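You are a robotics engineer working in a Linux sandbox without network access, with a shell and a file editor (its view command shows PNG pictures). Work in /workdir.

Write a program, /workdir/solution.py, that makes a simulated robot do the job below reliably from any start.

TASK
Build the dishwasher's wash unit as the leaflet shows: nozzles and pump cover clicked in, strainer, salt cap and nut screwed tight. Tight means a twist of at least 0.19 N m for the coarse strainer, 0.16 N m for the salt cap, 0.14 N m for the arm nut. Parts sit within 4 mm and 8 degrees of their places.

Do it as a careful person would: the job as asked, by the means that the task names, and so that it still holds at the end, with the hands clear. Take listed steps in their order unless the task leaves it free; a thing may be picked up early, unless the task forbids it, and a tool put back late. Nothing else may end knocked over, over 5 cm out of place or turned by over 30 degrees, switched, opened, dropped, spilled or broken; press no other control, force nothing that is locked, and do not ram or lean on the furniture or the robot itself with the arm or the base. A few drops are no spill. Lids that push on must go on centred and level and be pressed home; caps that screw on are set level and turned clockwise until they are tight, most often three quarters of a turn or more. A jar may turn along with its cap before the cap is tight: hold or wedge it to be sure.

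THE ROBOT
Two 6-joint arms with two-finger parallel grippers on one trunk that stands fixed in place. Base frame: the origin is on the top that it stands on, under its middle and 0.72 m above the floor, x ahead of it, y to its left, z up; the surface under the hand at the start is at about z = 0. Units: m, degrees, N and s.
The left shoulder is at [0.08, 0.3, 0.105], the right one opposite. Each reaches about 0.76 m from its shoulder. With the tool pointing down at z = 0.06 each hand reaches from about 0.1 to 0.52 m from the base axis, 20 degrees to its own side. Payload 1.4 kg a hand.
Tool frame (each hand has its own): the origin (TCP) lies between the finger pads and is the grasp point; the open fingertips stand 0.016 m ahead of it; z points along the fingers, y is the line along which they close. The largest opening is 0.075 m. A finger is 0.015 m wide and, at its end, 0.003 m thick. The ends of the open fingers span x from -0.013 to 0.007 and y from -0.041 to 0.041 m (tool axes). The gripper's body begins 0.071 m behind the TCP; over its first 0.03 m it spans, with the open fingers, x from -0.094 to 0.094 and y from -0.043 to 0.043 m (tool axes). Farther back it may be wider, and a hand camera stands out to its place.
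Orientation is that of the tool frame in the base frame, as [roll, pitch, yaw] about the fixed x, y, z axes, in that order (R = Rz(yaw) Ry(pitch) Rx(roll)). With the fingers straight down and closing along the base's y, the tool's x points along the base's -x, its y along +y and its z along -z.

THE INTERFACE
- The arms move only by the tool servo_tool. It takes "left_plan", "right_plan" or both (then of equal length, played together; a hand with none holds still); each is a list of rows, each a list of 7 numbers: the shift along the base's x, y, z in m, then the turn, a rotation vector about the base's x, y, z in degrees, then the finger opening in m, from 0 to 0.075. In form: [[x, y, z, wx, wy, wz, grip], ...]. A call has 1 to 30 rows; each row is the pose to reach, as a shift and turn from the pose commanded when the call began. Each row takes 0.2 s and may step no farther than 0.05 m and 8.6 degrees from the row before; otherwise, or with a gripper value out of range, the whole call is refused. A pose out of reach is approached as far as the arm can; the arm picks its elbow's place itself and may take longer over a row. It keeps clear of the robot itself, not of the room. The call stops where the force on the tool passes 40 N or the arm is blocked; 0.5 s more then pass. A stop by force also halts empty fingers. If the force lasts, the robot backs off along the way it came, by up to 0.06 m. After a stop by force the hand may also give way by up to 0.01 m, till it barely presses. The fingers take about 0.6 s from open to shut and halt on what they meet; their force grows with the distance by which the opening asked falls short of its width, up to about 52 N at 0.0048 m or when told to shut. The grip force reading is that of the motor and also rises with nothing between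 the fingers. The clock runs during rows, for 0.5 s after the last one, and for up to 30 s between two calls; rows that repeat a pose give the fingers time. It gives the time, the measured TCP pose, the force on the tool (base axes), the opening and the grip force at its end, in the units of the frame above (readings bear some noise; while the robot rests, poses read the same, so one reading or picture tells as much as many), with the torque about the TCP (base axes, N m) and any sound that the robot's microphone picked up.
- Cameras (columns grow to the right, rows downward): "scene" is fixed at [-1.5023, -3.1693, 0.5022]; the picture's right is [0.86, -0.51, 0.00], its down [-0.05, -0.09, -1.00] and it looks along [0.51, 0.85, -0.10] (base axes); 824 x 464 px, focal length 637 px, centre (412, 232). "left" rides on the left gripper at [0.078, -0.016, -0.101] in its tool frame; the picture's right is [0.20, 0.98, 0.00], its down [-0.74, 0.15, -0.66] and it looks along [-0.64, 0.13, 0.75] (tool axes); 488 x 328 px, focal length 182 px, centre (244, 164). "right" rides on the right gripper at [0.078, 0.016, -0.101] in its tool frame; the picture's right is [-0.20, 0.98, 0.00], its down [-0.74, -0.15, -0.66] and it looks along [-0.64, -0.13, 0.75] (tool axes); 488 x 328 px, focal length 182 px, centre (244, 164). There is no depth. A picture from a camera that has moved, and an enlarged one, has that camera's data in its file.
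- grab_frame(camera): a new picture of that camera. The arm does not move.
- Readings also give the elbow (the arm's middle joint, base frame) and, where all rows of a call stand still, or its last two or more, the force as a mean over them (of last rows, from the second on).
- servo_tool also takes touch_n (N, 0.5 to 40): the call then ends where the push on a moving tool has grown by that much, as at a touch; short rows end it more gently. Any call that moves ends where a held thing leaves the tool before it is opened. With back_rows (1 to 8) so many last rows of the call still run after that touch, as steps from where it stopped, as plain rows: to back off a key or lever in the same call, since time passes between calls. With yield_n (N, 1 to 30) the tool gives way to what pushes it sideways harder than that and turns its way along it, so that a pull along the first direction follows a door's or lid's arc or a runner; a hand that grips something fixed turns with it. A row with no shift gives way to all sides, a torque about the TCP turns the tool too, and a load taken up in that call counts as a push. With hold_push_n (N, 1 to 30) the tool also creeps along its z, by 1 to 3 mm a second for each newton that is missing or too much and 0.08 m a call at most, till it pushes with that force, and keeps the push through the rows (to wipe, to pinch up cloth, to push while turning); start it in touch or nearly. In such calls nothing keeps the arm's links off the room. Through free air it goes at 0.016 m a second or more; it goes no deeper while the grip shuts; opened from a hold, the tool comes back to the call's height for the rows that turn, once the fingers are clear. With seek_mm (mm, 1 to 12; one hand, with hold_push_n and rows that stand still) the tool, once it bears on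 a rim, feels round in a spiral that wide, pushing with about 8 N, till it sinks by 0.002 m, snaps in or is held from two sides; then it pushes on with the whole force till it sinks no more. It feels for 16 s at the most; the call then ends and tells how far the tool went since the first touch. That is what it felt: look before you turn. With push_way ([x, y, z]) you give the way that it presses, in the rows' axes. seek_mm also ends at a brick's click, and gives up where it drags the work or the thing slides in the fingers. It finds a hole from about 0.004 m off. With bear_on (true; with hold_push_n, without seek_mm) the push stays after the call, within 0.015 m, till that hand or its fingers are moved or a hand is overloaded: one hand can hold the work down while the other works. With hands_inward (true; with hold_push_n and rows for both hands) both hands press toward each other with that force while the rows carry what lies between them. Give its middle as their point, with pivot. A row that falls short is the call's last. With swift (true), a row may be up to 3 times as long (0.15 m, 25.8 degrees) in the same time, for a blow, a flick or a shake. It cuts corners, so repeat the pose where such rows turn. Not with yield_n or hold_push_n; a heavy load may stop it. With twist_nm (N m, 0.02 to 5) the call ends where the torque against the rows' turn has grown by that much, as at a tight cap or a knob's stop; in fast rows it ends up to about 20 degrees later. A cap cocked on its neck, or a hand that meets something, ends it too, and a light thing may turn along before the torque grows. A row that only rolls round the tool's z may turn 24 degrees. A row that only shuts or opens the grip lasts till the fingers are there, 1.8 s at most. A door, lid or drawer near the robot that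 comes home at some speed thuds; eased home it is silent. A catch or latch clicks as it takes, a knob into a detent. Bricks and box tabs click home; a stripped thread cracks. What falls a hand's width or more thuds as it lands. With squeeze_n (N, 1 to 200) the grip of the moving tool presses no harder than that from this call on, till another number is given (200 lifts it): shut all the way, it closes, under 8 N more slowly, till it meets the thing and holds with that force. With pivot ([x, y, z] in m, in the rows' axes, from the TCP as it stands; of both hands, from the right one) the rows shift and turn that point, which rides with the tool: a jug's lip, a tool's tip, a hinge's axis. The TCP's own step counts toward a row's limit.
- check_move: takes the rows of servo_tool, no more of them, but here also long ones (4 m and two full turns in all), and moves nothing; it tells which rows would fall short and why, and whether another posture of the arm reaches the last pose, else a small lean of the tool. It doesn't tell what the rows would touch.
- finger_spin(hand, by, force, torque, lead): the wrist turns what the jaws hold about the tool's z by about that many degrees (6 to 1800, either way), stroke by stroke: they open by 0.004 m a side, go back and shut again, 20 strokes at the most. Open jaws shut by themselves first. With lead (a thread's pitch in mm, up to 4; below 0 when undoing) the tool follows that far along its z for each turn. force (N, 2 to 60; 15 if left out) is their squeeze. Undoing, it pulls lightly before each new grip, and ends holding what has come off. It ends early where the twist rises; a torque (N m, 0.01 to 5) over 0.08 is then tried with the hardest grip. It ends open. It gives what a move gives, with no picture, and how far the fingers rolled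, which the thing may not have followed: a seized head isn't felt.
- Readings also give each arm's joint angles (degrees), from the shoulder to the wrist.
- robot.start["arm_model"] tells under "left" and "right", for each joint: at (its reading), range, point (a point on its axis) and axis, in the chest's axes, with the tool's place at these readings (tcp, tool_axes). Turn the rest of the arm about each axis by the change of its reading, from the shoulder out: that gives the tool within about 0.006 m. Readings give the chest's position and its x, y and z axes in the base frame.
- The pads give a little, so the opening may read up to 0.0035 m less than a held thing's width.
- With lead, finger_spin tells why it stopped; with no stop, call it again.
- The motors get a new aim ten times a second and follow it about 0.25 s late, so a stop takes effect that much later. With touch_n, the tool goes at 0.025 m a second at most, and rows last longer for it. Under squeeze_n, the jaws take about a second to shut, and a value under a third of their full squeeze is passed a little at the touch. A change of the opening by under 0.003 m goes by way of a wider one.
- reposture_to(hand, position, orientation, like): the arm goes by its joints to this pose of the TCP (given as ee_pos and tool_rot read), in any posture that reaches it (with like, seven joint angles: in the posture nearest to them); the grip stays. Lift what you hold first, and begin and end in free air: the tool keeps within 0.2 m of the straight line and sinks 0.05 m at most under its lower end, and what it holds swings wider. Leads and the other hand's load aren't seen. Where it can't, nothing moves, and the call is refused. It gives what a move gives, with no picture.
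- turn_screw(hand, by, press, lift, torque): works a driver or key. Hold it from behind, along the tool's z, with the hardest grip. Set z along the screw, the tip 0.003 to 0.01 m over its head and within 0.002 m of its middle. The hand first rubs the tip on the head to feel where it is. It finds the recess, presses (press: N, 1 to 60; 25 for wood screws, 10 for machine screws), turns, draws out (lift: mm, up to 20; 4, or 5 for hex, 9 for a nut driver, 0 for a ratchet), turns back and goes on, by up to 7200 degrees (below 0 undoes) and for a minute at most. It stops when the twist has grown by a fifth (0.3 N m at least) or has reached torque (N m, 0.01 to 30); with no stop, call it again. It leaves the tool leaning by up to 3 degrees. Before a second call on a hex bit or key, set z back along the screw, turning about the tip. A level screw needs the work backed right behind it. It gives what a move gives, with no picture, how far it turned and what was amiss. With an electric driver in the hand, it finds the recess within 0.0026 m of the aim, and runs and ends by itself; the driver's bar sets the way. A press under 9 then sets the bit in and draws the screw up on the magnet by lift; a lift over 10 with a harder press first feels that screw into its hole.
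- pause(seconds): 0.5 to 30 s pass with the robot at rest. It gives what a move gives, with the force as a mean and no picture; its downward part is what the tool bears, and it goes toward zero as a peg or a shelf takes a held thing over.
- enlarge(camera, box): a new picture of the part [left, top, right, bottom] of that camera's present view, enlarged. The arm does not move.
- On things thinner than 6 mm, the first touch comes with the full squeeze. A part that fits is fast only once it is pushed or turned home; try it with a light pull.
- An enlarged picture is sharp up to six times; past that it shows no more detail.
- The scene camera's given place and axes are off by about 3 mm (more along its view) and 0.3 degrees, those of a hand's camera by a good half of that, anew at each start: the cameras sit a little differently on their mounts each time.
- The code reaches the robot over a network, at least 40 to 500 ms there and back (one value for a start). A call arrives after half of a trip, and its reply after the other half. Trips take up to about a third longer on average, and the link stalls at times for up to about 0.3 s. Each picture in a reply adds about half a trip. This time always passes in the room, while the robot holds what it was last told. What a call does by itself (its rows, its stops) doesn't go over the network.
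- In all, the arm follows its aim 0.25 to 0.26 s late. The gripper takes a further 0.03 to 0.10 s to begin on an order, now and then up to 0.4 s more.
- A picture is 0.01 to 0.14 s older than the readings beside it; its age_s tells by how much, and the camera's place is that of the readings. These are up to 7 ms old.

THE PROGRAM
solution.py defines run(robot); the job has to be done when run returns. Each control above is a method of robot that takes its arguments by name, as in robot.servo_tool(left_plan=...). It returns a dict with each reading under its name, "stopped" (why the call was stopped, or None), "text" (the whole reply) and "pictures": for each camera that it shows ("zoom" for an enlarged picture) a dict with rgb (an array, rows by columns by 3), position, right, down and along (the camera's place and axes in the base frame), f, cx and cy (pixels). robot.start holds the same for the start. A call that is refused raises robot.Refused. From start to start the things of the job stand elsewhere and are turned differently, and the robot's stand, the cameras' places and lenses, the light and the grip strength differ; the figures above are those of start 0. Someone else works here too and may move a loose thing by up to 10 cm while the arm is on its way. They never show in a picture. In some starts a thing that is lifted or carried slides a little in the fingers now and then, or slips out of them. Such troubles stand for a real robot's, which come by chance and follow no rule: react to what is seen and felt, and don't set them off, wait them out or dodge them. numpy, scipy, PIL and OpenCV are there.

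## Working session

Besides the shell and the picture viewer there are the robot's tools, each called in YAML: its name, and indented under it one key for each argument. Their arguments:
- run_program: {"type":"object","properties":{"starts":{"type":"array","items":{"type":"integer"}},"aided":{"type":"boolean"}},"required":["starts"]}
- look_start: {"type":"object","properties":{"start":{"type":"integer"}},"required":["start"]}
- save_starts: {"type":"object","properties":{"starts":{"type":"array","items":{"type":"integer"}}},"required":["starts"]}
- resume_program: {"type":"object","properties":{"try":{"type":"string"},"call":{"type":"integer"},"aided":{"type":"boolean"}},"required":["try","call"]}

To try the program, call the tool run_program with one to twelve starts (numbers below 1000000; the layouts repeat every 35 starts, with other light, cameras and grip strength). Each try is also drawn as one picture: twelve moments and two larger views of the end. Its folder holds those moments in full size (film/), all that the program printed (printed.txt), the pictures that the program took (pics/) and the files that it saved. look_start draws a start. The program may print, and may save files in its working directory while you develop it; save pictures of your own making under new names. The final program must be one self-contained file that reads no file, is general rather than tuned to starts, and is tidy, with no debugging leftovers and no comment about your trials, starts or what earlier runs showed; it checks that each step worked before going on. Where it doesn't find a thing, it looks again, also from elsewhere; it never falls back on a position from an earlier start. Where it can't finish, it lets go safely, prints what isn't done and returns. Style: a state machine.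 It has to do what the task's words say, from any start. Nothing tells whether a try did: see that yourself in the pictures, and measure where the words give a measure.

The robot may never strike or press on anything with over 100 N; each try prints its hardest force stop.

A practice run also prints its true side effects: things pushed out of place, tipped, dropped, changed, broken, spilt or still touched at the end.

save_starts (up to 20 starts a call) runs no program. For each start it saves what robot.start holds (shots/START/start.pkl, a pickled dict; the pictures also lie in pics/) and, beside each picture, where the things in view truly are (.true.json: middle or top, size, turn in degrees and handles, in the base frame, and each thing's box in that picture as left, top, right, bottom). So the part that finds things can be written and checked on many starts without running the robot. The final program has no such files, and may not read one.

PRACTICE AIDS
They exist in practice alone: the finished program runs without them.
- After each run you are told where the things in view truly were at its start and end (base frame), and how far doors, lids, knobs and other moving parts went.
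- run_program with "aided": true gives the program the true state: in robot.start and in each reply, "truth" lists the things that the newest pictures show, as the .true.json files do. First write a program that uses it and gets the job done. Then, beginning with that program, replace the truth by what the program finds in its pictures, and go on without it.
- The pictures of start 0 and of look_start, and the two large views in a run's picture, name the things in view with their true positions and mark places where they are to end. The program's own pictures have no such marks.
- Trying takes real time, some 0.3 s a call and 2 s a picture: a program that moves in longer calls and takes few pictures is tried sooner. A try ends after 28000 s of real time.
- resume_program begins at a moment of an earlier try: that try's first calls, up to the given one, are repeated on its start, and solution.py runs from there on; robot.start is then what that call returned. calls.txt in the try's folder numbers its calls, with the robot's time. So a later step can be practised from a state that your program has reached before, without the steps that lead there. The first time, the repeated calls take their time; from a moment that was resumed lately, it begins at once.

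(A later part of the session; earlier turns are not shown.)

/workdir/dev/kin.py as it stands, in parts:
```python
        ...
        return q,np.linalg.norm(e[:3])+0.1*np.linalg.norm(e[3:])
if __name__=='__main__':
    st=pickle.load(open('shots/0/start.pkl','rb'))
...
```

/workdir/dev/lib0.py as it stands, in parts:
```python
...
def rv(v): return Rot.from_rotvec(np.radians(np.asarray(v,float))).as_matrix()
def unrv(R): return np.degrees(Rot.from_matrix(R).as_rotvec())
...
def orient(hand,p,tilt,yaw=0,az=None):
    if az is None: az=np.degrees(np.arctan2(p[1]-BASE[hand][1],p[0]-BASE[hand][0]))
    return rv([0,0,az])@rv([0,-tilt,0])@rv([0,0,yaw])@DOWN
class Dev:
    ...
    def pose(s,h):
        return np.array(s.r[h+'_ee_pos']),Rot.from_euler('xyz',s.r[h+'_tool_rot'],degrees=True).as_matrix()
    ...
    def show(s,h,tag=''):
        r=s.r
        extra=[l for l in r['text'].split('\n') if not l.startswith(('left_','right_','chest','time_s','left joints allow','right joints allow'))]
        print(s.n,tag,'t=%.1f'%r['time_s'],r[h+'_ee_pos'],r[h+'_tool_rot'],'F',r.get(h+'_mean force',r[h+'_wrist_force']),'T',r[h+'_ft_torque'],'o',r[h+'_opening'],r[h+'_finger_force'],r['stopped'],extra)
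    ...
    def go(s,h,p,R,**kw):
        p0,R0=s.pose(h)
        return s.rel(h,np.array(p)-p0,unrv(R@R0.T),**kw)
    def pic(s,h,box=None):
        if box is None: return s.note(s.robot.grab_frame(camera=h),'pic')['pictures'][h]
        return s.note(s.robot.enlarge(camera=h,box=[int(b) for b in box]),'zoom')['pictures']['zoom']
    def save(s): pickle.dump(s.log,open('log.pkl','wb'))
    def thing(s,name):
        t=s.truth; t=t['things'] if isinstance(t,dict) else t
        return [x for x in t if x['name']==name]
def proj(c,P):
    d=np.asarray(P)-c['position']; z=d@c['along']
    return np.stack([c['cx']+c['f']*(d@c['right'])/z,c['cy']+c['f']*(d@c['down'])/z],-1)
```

View /workdir/pics/a.png

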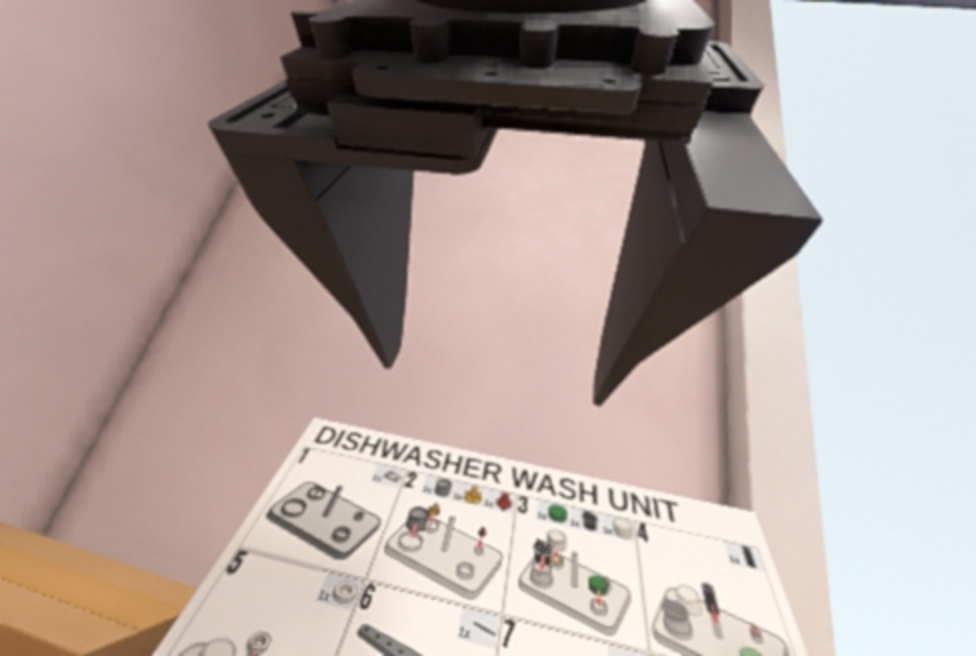

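View /workdir/pics/b.png

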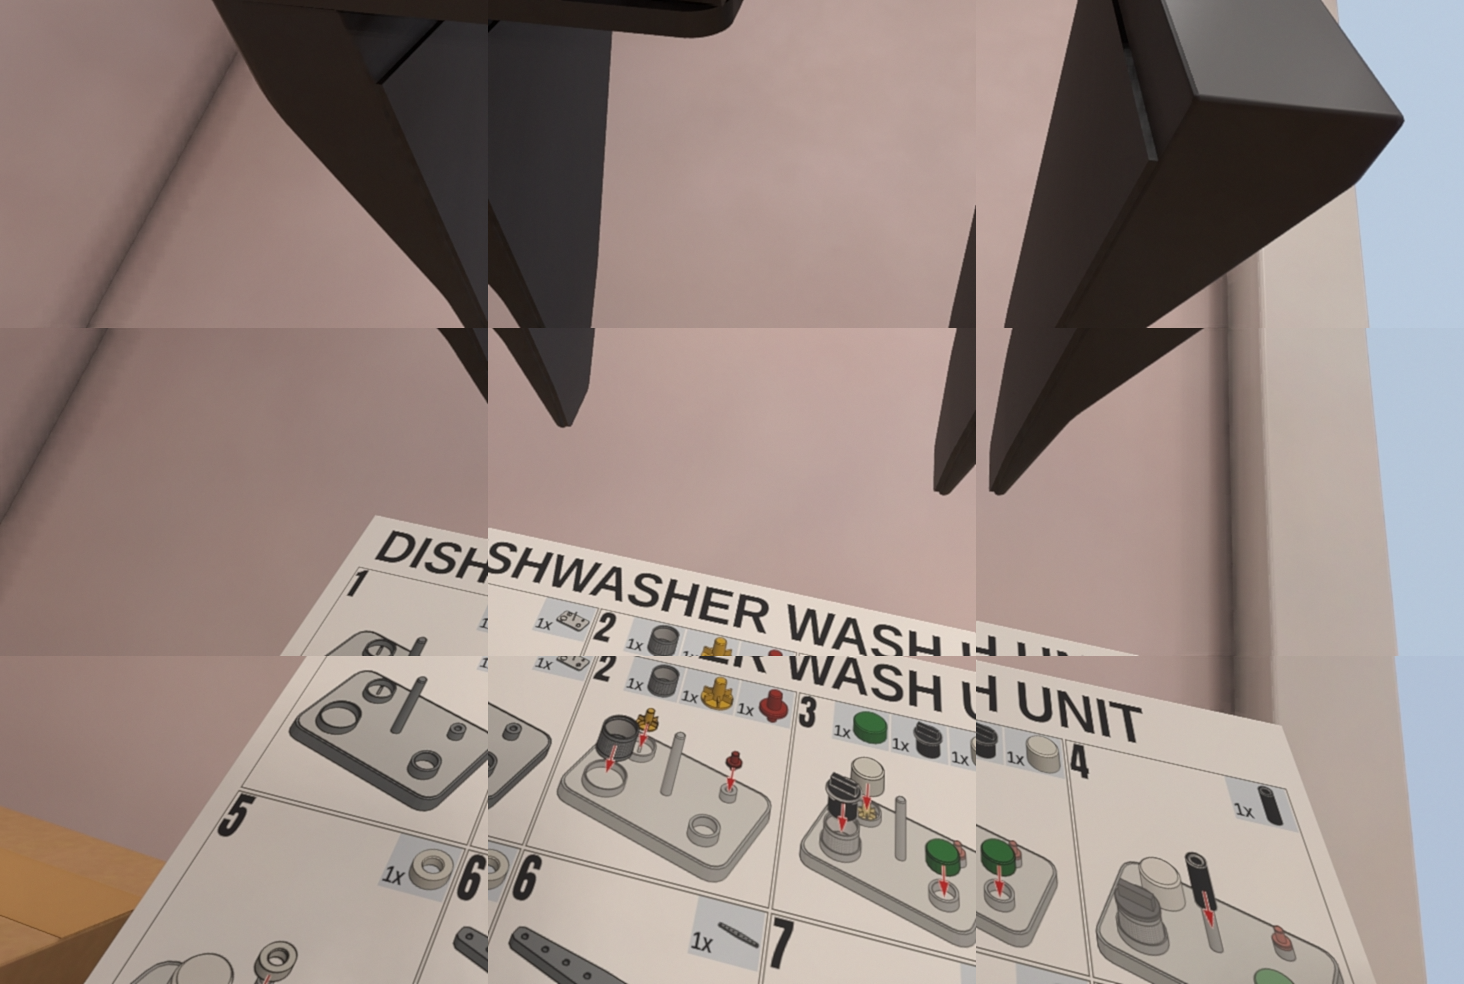

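```bash
cd /workdir; cat > dev/e1.py <<'E'
def zoom_at(d,h,c,P,w=120):
    u=proj(c,P); hh=w*328/488
    x=np.clip(u[0]-w/2,0,488-w);y=np.clip(u[1]-hh/2,0,328-hh)
    return d.pic(h,[x,y,x+w,y+hh])
def run(robot):
    d=Dev(robot)
    h='left'
    p=[0.42,0.25,0.22]
    d.go(h,p,orient(h,p,50,az=0));d.show(h)
    p=[0.45,0.03,0.27]
    d.go(h,p,orient(h,p,42,az=-10));d.show(h)
    c=d.pic(h)
    for y in (0,65,130):
        for x in (80,180,280):
            d.pic(h,[x,y,x+110,y+74])
    p=[0.25,0.05,0.2]
    d.go(h,p,orient(h,p,15));d.show(h)
    c=d.pic(h)
    for y in (0,110):
        for x in (40,180,300):
            d.pic(h,[x,y,x+180,y+121])
    p=[0.3,0.3,0.15]
    d.go(h,p,orient(h,p,0));d.show(h)
    c=d.pic(h)
    for n in ('check valve','pump impeller','mesh sleeve','arm pillar','pump cover','salt cap','coarse strainer'):
        for t in d.thing(n): zoom_at(d,h,c,t['centre'],90)
    h='right'
    c=d.pic(h)
    for n in ('bearing ring','thrust washer','spray nozzle','drive nozzle'):
        for t in d.thing(n)[:2]: zoom_at(d,h,c,t['centre'],82)
    d.save()
E
cat dev/lib0.py dev/e1.py > solution.py
cat > dev/mos.py <<'E'
import pickle,cv2,numpy as np,sys,glob
# usage: mos.py run out cols idx...   (index among pictures of log)
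def pics(run):
    L=pickle.load(open(glob.glob(f'runs/{run}*')[0]+'/log.pkl','rb'))
    return [list(r['pictures'].values())[0] for k,r in L if k in('pic','zoom')]
def mosaic(ims,cols,out,flip=True,scale=1,labels=None):
    ims=[np.ascontiguousarray(i[::-1,::-1,::-1] if flip else i[:,:,::-1]) for i in ims]
    H=max(i.shape[0] for i in ims);W=max(i.shape[1] for i in ims)
    o=[]
    for k,i in enumerate(ims):
        b=np.zeros((H,W,3),np.uint8);b[:i.shape[0],:i.shape[1]]=i
        if scale!=1:b=cv2.resize(b,None,fx=scale,fy=scale,interpolation=cv2.INTER_AREA if scale<1 else cv2.INTER_CUBIC)
        if labels is not None: cv2.putText(b,str(labels[k]),(3,14),0,0.5,(0,255,255),1)
        o.append(b)
    while len(o)%cols:o.append(o[0]*0)
    cv2.imwrite(out,np.vstack([np.hstack(o[i:i+cols]) for i in range(0,len(o),cols)]))
if __name__=='__main__':
    P=pics(sys.argv[1]);idx=eval('list(np.r_[%s])'%sys.argv[4].replace('N',str(len(P))));print(len(P))
    mosaic([P[i]['rgb'] for i in idx],int(sys.argv[3]),'pics/'+sys.argv[2]+'.png',scale=float(sys.argv[5]) if len(sys.argv)>5 else 1,labels=idx)
E
```

```text
(no output)
```

run_program:
  starts: [0]
  aided: true

```text
start 0: the program ran to its end; ended at 23 s after 33 calls; force stops 0; side effects: none; picture: runs/006_start0/film.png
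truly, at the start (base frame, m): sump plate middle [0.338, 0.007, 0.062], turned -87.0 degrees; pump impeller middle [0.402, 0.412, 0.019], turned -127.0 degrees; mesh sleeve middle [0.572, 0.288, 0.02], turned 169.0 degrees; arm pillar middle [0.369, 0.237, 0.039], turned 144.0 degrees; bearing ring middle [0.383, -0.307, 0.02], turned -91.0 degrees; wash arm middle [0.501, -0.012, 0.019], turned -85.0 degrees; thrust washer middle [0.382, -0.397, 0.018], turned -91.0 degrees; pump cover middle [0.343, 0.328, 0.025], turned 146.0 degrees; salt cap middle [0.476, 0.361, 0.019], turned 24.0 degrees; arm nut middle [0.524, -0.405, 0.011], turned 95.0 degrees; spray nozzle middle [0.362, -0.25, 0.011], turned 36.0 degrees; spray nozzle middle [0.356, -0.197, 0.011], turned 151.0 degrees; drive nozzle middle [0.42, -0.27, 0.019], turned -5.0 degrees; drive nozzle middle [0.57, -0.325, 0.011], turned 67.0 degrees; sump board middle [0.391, 0.3, 0.012], turned -90.0 degrees; nozzle board middle [0.362, -0.352, 0.01], turned -91.0 degrees
truly, at the end (base frame, m): sump plate middle [0.338, 0.007, 0.062], turned -87.0 degrees; mesh sleeve middle [0.572, 0.288, 0.02], turned 169.0 degrees; arm pillar middle [0.369, 0.237, 0.039], turned 144.0 degrees; bearing ring middle [0.383, -0.307, 0.02], turned -91.0 degrees; wash arm middle [0.501, -0.012, 0.019], turned -85.0 degrees; thrust washer middle [0.382, -0.397, 0.018], turned -91.0 degrees; pump cover middle [0.343, 0.328, 0.025], turned 146.0 degrees; salt cap middle [0.476, 0.361, 0.019], turned 24.0 degrees; arm nut middle [0.524, -0.405, 0.011], turned 95.0 degrees; spray nozzle middle [0.362, -0.25, 0.011], turned 36.0 degrees; spray nozzle middle [0.356, -0.197, 0.011], turned 151.0 degrees; drive nozzle middle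 [0.42, -0.27, 0.019], turned -5.0 degrees; drive nozzle middle [0.57, -0.325, 0.011], turned 67.0 degrees; nozzle board middle [0.362, -0.352, 0.01], turned -91.0 degrees; sump board middle [0.391, 0.3, 0.012], turned -90.0 degrees; tall hoop middle [0.3, -0.59, 0.064], turned -90.0 degrees
1  t=2.5 [0.4197, 0.2506, 0.2198] [179.7, 49.8, 179.6] F [-1.0, 0.8, -0.1] T [0.01, -0.02, -0.02] o 0.0749 0.0 None []
2  t=5.1 [0.4504, 0.0307, 0.272] [-179.9, 42.3, 170.2] F [-1.2, 1.2, -0.9] T [0.0, 0.05, 0.0] o 0.0749 0.0 None []
13  t=12.0 [0.2516, 0.0498, 0.1979] [-179.8, 14.9, 127.5] F [-0.1, -0.4, 0.2] T [0.0, -0.03, -0.01] o 0.0749 0.0 None []
21  t=17.8 [0.2974, 0.2998, 0.1497] [179.9, 0.0, 179.8] F [-0.9, 0.3, -0.5] T [-0.03, -0.01, -0.01] o 0.0749 0.1 None []
```

```bash
cd /workdir; python3 dev/mos.py 006 a 3 1:10; python3 dev/mos.py 006 b 3 10:17,17,0;  python3 dev/mos.py 006 c 3 18:N
```

```text
29
29
29
```

View /workdir/pics/a.png

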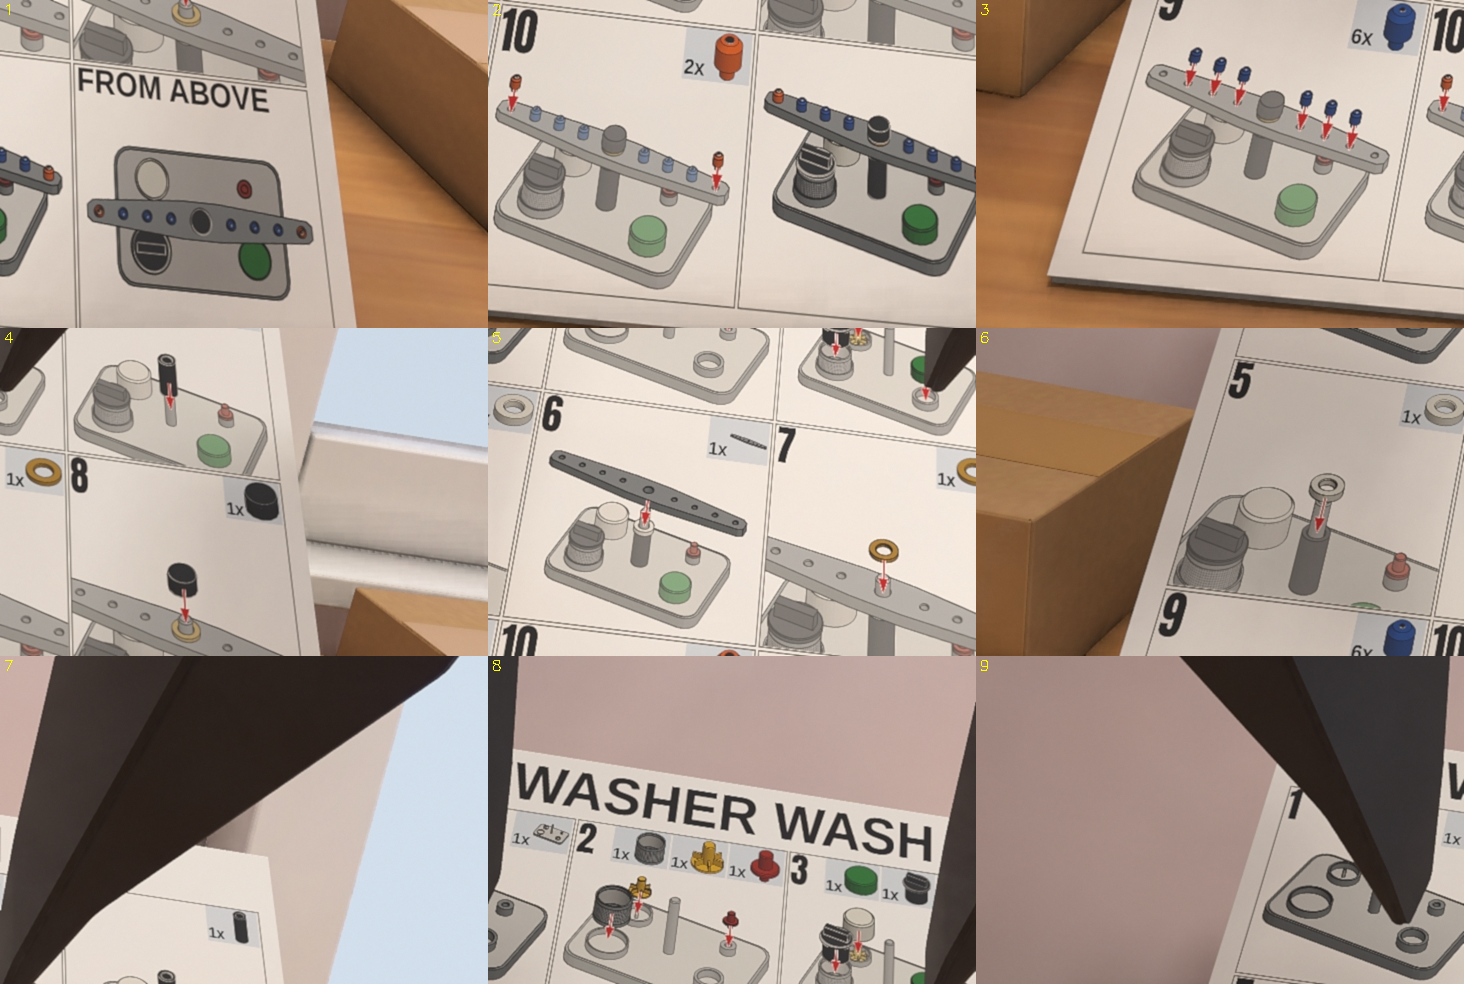

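View /workdir/pics/b.png

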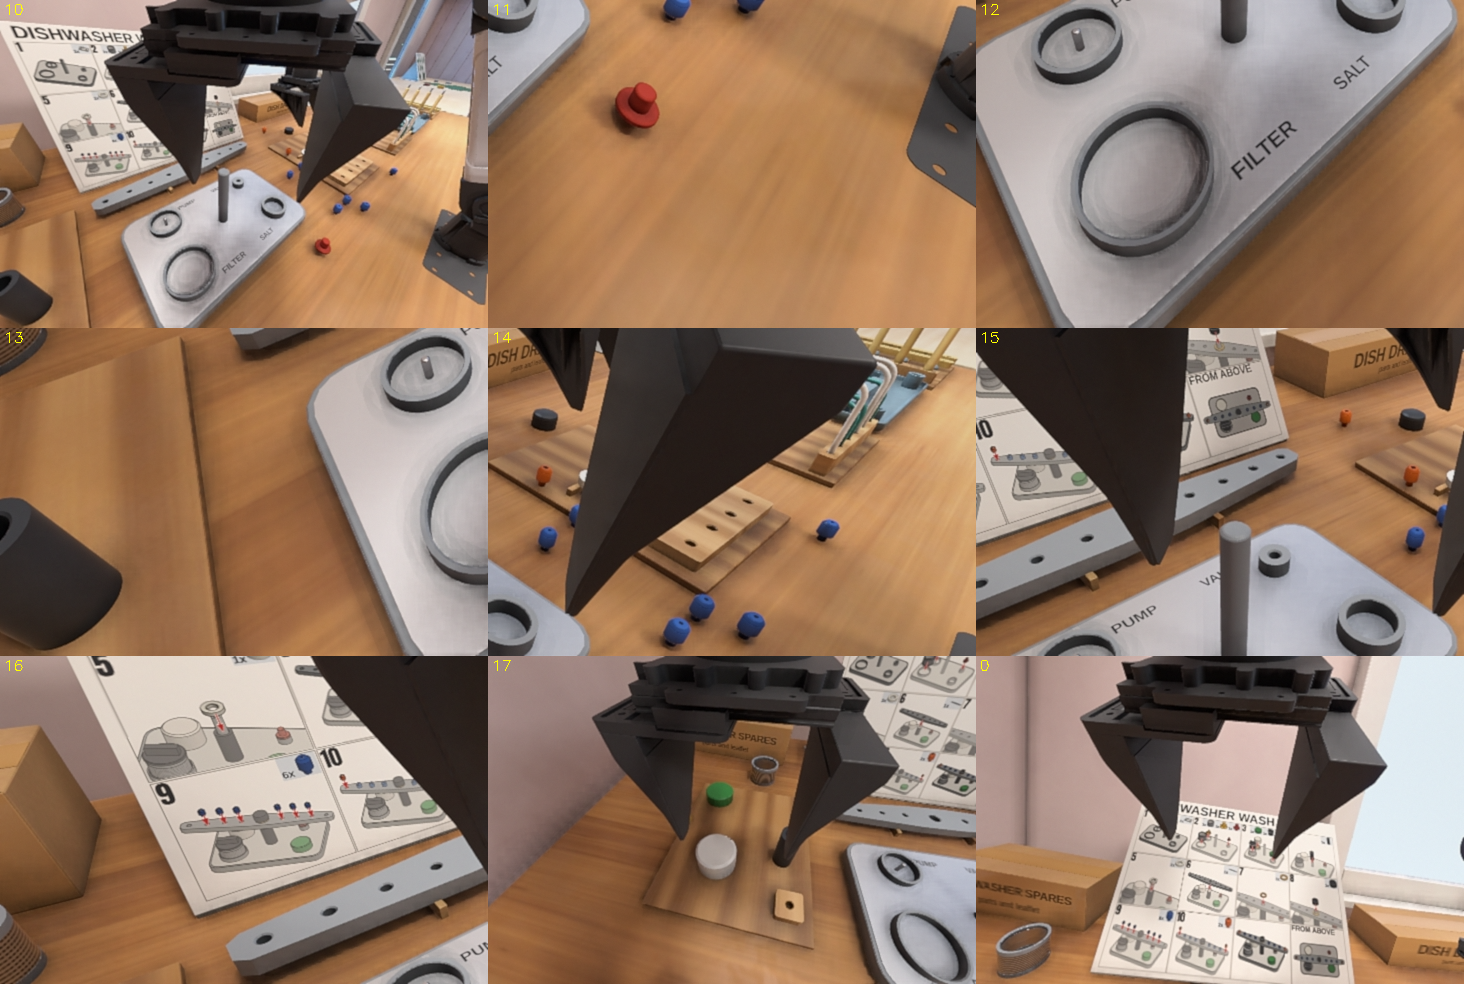

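View /workdir/pics/c.png

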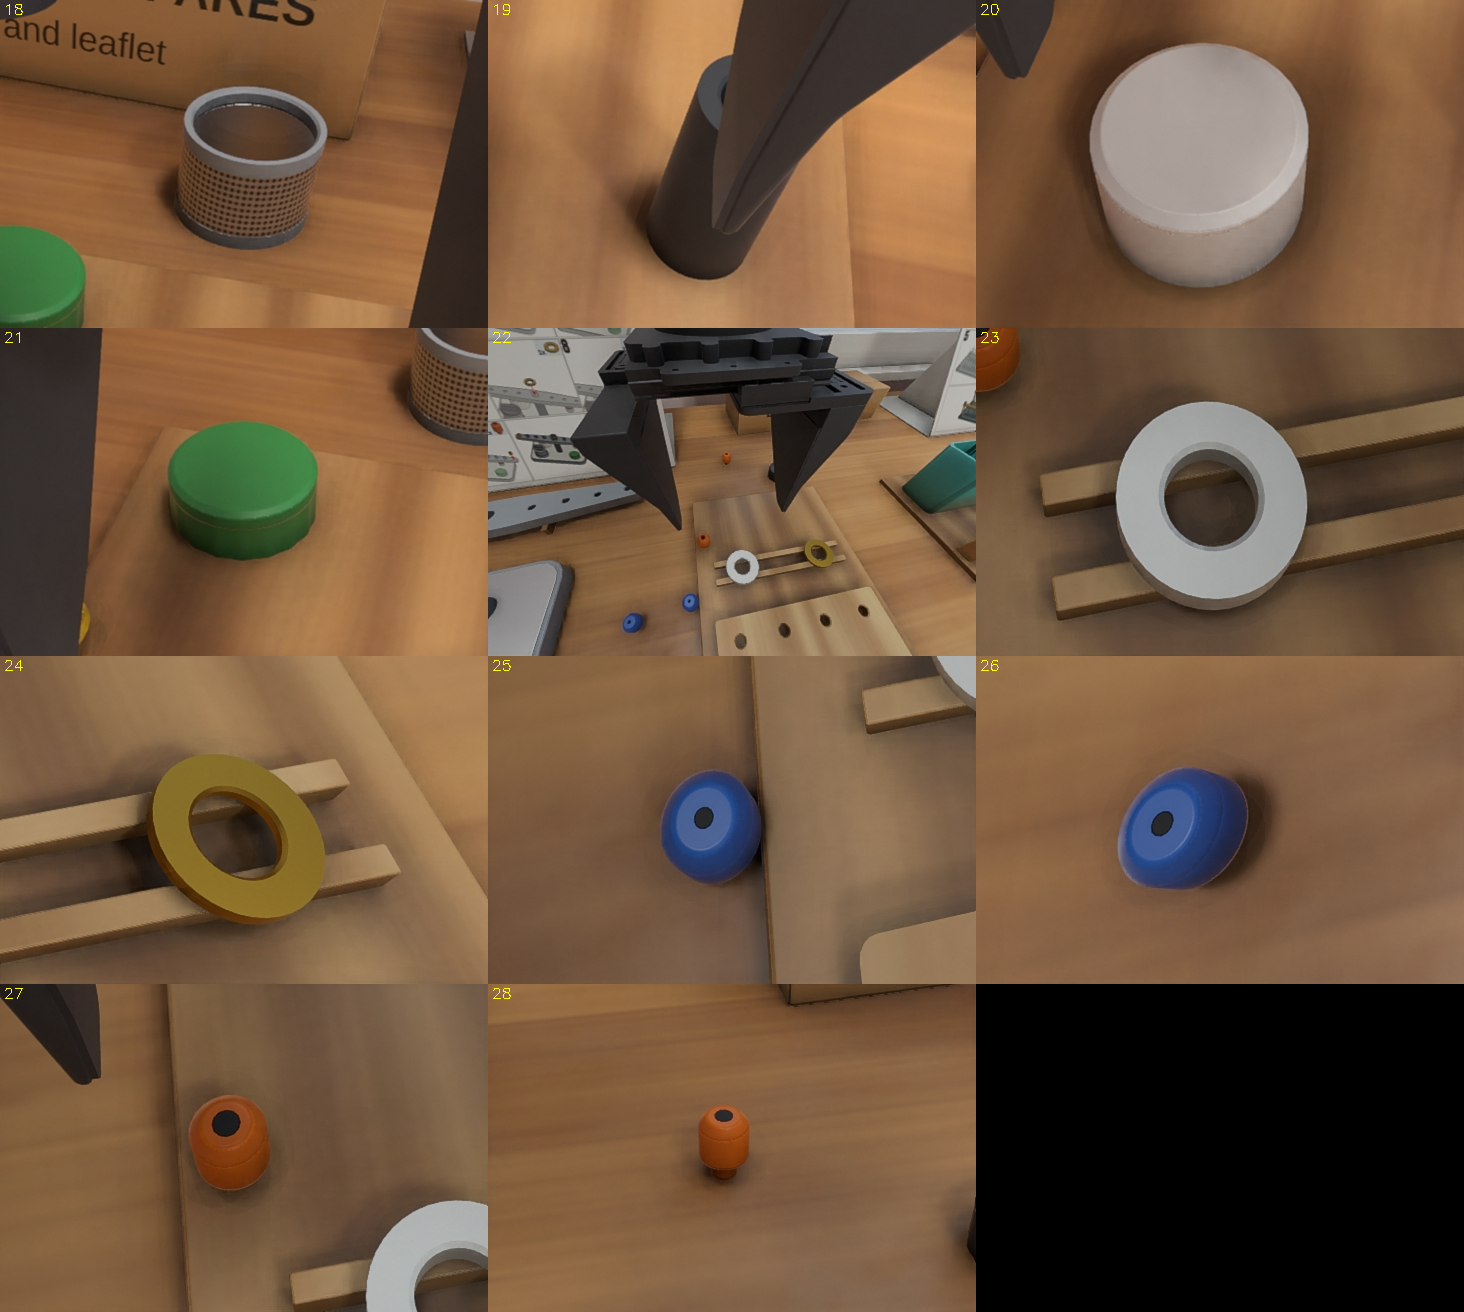

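```bash
cd /workdir; python3 -c "
import sys;sys.path.insert(0,'dev')
from mos import *
ims=[];lab=[]
for s in range(40):
    st=pickle.load(open(f'shots/{s}/start.pkl','rb'))
    ims.append(np.hstack([st['pictures']['right']['rgb'],st['pictures']['left']['rgb']]));lab.append(s)
mosaic(ims[:20],4,'pics/a.png',scale=0.5,labels=lab[:20])
mosaic(ims[20:],4,'pics/b.png',scale=0.5,labels=lab[20:])
"
```

```text
(no output)
```

View /workdir/pics/a.png

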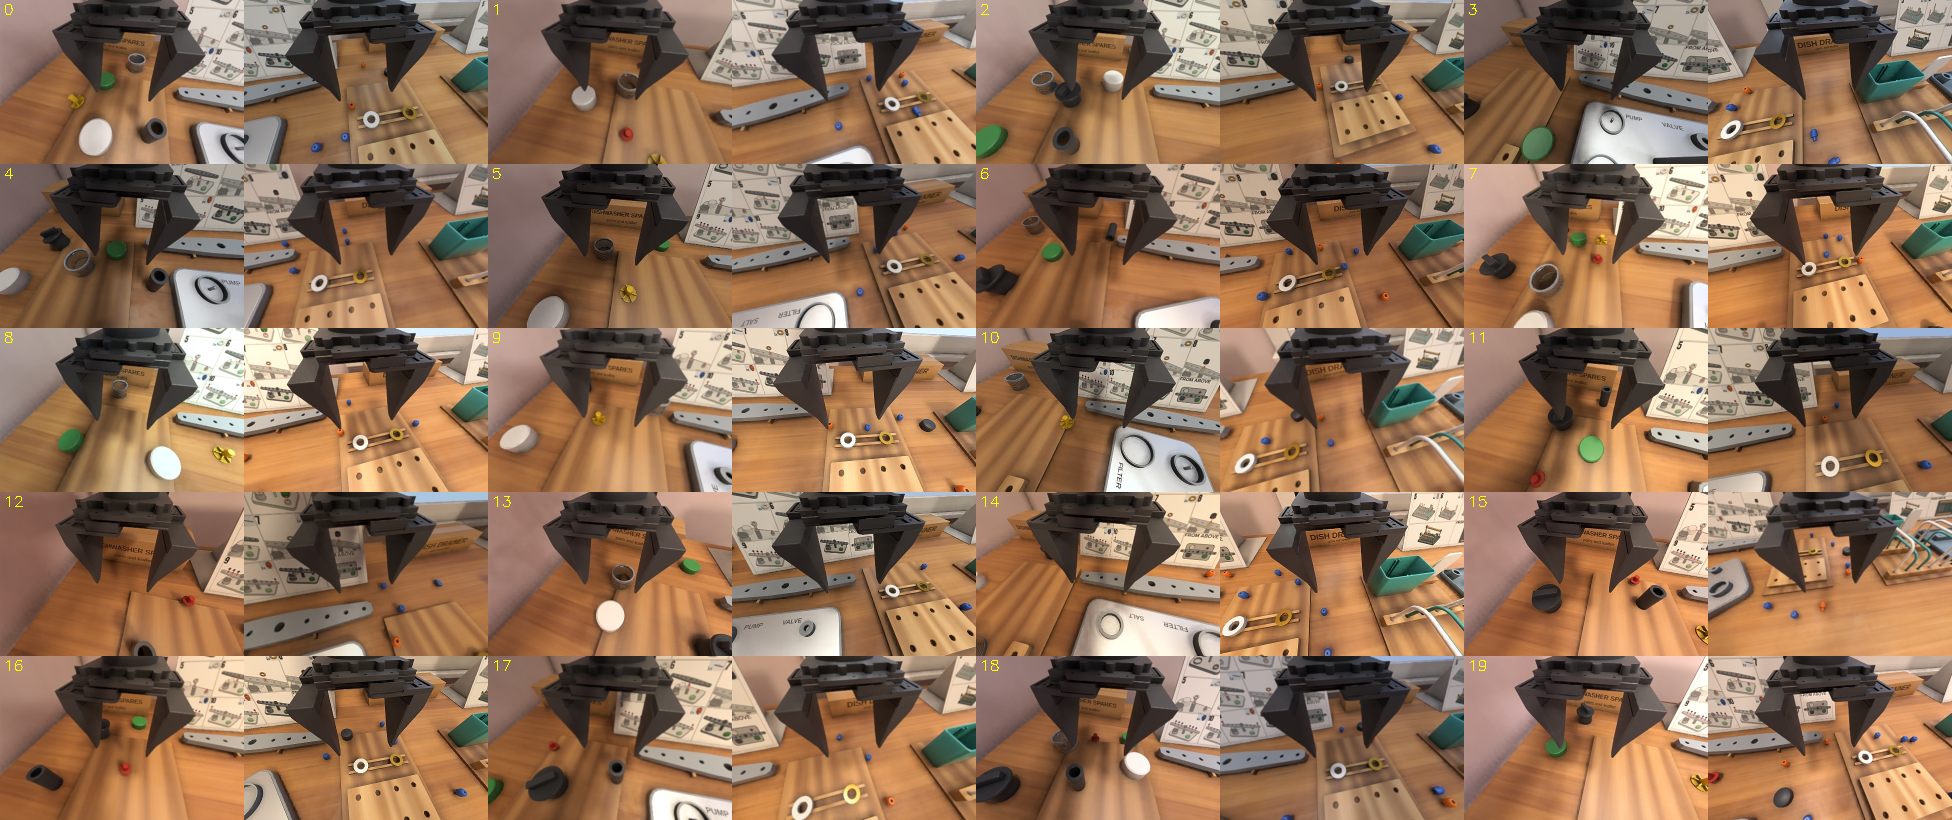

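View /workdir/pics/b.png

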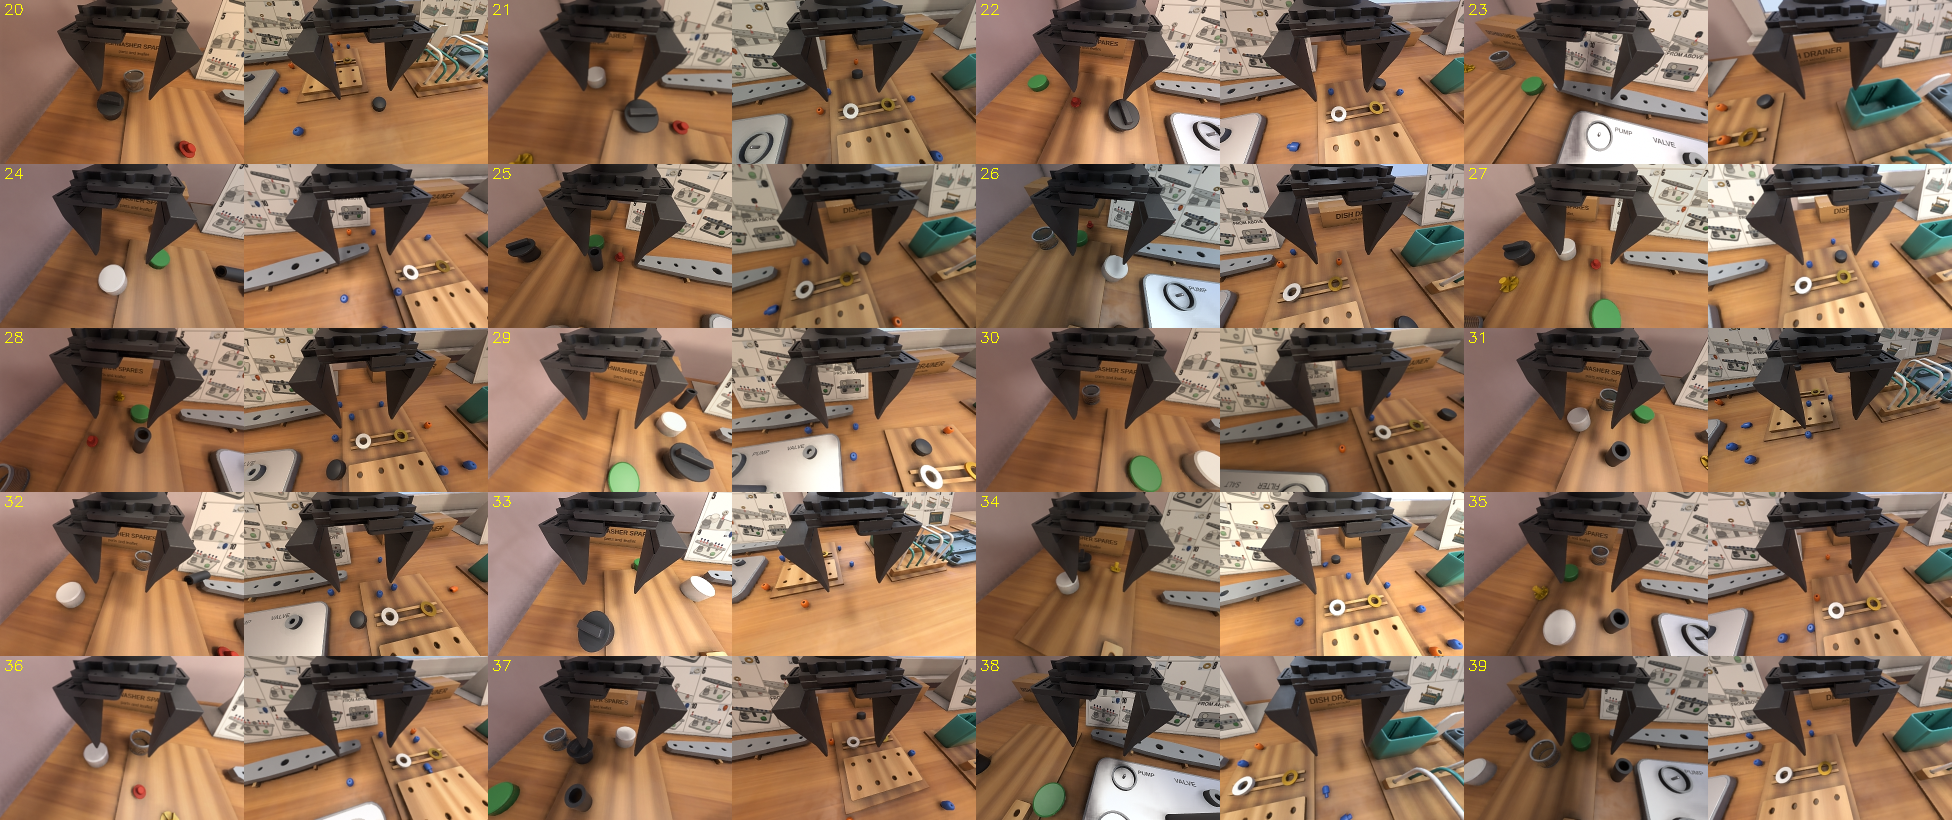

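```bash
cd /workdir; cat > dev/e2.py <<'E'
import time
def run(robot):
    d=Dev(robot)
    h='left'
    def rel(dd,w=(0,0,0),tag='',**kw):
        nonlocal pc,Rc
        t=time.time();d.rel(h,dd,w,**kw);pc=pc+dd;Rc=rv(w)@Rc
        p,R=d.pose(h)
        print(tag,np.array(dd)*1000,w,'err',(p-pc)*1000,unrv(R@Rc.T).round(1),'F',d.r.get(h+'_mean force',d.r[h+'_wrist_force']),'t %.1f real %.2f'%(d.r['time_s'],time.time()-t))
    pc,Rc=d.pose(h)
    rel([0,0,0],hold=2)
    rel([-0.1,0,0.02],hold=2)
    rel([0,0,0],hold=5)
    rel([0,0,0],hold=15)
    for ax in range(3):
        for sg in (1,1,1,1,-1,-1,-1,-1):
            v=np.zeros(3);v[ax]=0.001*sg
            rel(v,hold=1)
    for ax in range(3):
        for sg in (1,-1):
            v=np.zeros(3);v[ax]=0.02*sg
            rel(v,hold=0)
            rel(v*0,hold=2)
    for ax in range(3):
        for sg in (1,1,-1,-1):
            v=np.zeros(3);v[ax]=1*sg
            rel(v*0,v,hold=1)
    for k in range(2):
        t=time.time();d.pic(h);print('pic',time.time()-t)
        t=time.time();d.pic(h,[200,100,290,160]);print('zoom',time.time()-t)
    t=time.time();c=d.pic(h,[200,100,240,140]);print('zoom',time.time()-t,c['rgb'].shape,c['f'],c['cx'],c['cy'])
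    t=time.time();c=d.pic(h,[200,100,300,260]);print('zoom',time.time()-t,c['rgb'].shape,c['f'],c['cx'],c['cy'])
    t=time.time();c=d.pic('scene',[330,170,470,250]);print('zoom',time.time()-t,c['rgb'].shape,c['f'],c['cx'],c['cy'])
    t=time.time();c=d.pic('scene',[340,200,480,280]);print('zoom',time.time()-t,c['rgb'].shape,c['f'],c['cx'],c['cy'])
    print(robot.check_move(left_plan=[[0,0,0.2,0,0,0,0.075]])['text'])
    d.save()
E
cat dev/lib0.py dev/e2.py > solution.py
```

```text
(no output)
```

run_program:
  starts: [0]

```text
start 0: the program ran to its end; ended at 70 s after 61 calls; force stops 0; side effects: none; picture: runs/007_start0/film.png
truly, at the start (base frame, m): sump plate middle [0.338, 0.007, 0.062], turned -87.0 degrees; pump impeller middle [0.402, 0.412, 0.019], turned -127.0 degrees; mesh sleeve middle [0.572, 0.288, 0.02], turned 169.0 degrees; arm pillar middle [0.369, 0.237, 0.039], turned 144.0 degrees; bearing ring middle [0.383, -0.307, 0.02], turned -91.0 degrees; wash arm middle [0.501, -0.012, 0.019], turned -85.0 degrees; thrust washer middle [0.382, -0.397, 0.018], turned -91.0 degrees; pump cover middle [0.343, 0.328, 0.025], turned 146.0 degrees; salt cap middle [0.476, 0.361, 0.019], turned 24.0 degrees; arm nut middle [0.524, -0.405, 0.011], turned 95.0 degrees; spray nozzle middle [0.362, -0.25, 0.011], turned 36.0 degrees; spray nozzle middle [0.356, -0.197, 0.011], turned 151.0 degrees; drive nozzle middle [0.42, -0.27, 0.019], turned -5.0 degrees; drive nozzle middle [0.57, -0.325, 0.011], turned 67.0 degrees; sump board middle [0.391, 0.3, 0.012], turned -90.0 degrees; nozzle board middle [0.362, -0.352, 0.01], turned -91.0 degrees
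truly, at the end (base frame, m): sump plate middle [0.338, 0.007, 0.062], turned -87.0 degrees; check valve middle [0.208, -0.093, 0.015], turned -51.0 degrees; mesh sleeve middle [0.572, 0.288, 0.02], turned 169.0 degrees; arm pillar middle [0.369, 0.237, 0.039], turned 144.0 degrees; bearing ring middle [0.383, -0.307, 0.02], turned -91.0 degrees; wash arm middle [0.501, -0.012, 0.019], turned -85.0 degrees; thrust washer middle [0.382, -0.397, 0.018], turned -91.0 degrees; pump cover middle [0.343, 0.328, 0.025], turned 146.0 degrees; coarse strainer middle [0.162, 0.306, 0.03], turned -2.0 degrees; salt cap middle [0.476, 0.361, 0.019], turned 24.0 degrees; arm nut middle [0.524, -0.405, 0.011], turned 95.0 degrees; spray nozzle middle [0.362, -0.25, 0.011], turned 36.0 degrees; spray nozzle middle [0.356, -0.197, 0.011], turned 151.0 degrees; spray nozzle middle [0.232, -0.228, 0.011], turned 104.0 degrees; drive nozzle middle [0.42, -0.27, 0.019], turned -5.0 degrees; spray nozzle middle [0.201, -0.241, 0.011], turned -85.0 degrees
9] t 42.6 real 0.85
 [ 0. 20.  0.] (0, 0, 0) err [-0.6 -1.  -0.3] [-0.1  0.2  0. ] F [-0.9, -1.1, -0.9] t 43.6 real 0.69
 [0. 0. 0.] (0, 0, 0) err [-0.8 -1.2 -0.2] [-0.1  0.2  0. ] F [-0.31, 0.01, -0.25] t 44.9 real 0.82
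 [  0. -20.   0.] (0, 0, 0) err [ 0.3  0.3 -0.5] [ 0.   0.1 -0.1] F [0.2, 0.1, 0.4] t 45.9 real 0.73
 [ 0. -0.  0.] (0, 0, 0) err [ 0.2  0.4 -0.5] [ 0.   0.1 -0.1] F [0.55, 0.06, 0.32] t 47.3 real 1.38
 [ 0.  0. 20.] (0, 0, 0) err [-0.3  0.5 -0.5] [0.  0.1 0. ] F [-3.0, -0.2, -2.2] t 48.3 real 0.63
 [0. 0. 0.] (0, 0, 0) err [0.1 0.3 0. ] [ 0.   0.  -0.1] F [0.0, 0.17, -0.48] t 49.7 real 0.74
 [  0.   0. -20.] (0, 0, 0) err [0.4 0.3 0.3] [0.  0.1 0. ] F [0.5, -0.3, 0.5] t 50.7 real 0.62
 [ 0.  0. -0.] (0, 0, 0) err [0.3 0.2 0.3] [ 0.   0.2 -0. ] F [0.47, 0.08, 0.21] t 52.0 real 0.76
 [0. 0. 0.] [1. 0. 0.] err [0.3 0.2 0.3] [-0.   0.2 -0. ] F [0.7, -0.2, -0.1] t 53.3 real 1.23
 [0. 0. 0.] [1. 0. 0.] err [0.3 0.  0.3] [-0.1  0.1 -0. ] F [-1.2, -0.5, -0.2] t 54.5 real 0.72
 [-0.  0.  0.] [-1.  0.  0.] err [ 0.4 -0.2  0.3] [ 0.3  0.1 -0. ] F [-0.6, 0.1, -0.3] t 55.7 real 0.70
 [-0.  0.  0.] [-1.  0.  0.] err [ 0.2 -0.1  0.3] [ 0.3  0.2 -0.1] F [-0.1, -0.5, 0.4] t 56.9 real 1.01
 [0. 0. 0.] [0. 1. 0.] err [-0.4 -0.2  0.1] [ 0.1 -0.1 -0.1] F [-1.3, -0.3, -1.0] t 58.1 real 1.31
 [0. 0. 0.] [0. 1. 0.] err [-0.5 -0.3 -0.3] [ 0.1 -0.1 -0.1] F [-0.9, -0.2, -1.0] t 59.3 real 1.88
 [ 0. -0.  0.] [ 0. -1.  0.] err [ 0.5  0.  -0.5] [ 0.1  0.2 -0.1] F [0.4, 0.6, -0.6] t 60.6 real 1.12
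 [ 0. -0.  0.] [ 0. -1.  0.] err [0.  0.  0.3] [ 0.   0.3 -0.2] F [0.1, -0.3, 0.1] t 61.8 real 0.91
 [0. 0. 0.] [0. 0. 1.] err [-0.1 -0.3  0.3] [-0.   0.4 -0.4] F [0.4, -0.2, 0.5] t 63.0 real 0.89
 [0. 0. 0.] [0. 0. 1.] err [-0.2 -0.2  0.3] [-0.2  0.2 -0.5] F [0.0, 0.3, 0.1] t 64.2 real 0.86
 [ 0.  0. -0.] [ 0.  0. -1.] err [-0.2 -0.1  0.3] [-0.2  0.2  0.1] F [1.0, -0.6, -0.3] t 65.4 real 1.52
 [ 0.  0. -0.] [ 0.  0. -1.] err [-0.2 -0.1  0.3] [-0.2  0.2  0.3] F [-0.1, -0.3, 0.0] t 66.6 real 0.96
pic 1.4406492710113525
zoom 1.1184532642364502
pic 1.2608327865600586
zoom 1.0442416667938232
zoom 1.0651671886444092 (328, 488, 3) 1492.2 440.8 524.8
zoom 1.2899668216705322 (328, 488, 3) 373.0 231.7 131.2
zoom 1.8151988983154297 (464, 824, 3) 3697.0 481.6 359.6
zoom 1.3934528827667236 (464, 824, 3) 3697.0 423.6 185.6
left hand would fall short: row 1 (row 1: joint 4 at its end (1 is at the shoulder); short by 0.16 m and 0.0 degrees; no clear posture reaches the last pose from here)
```

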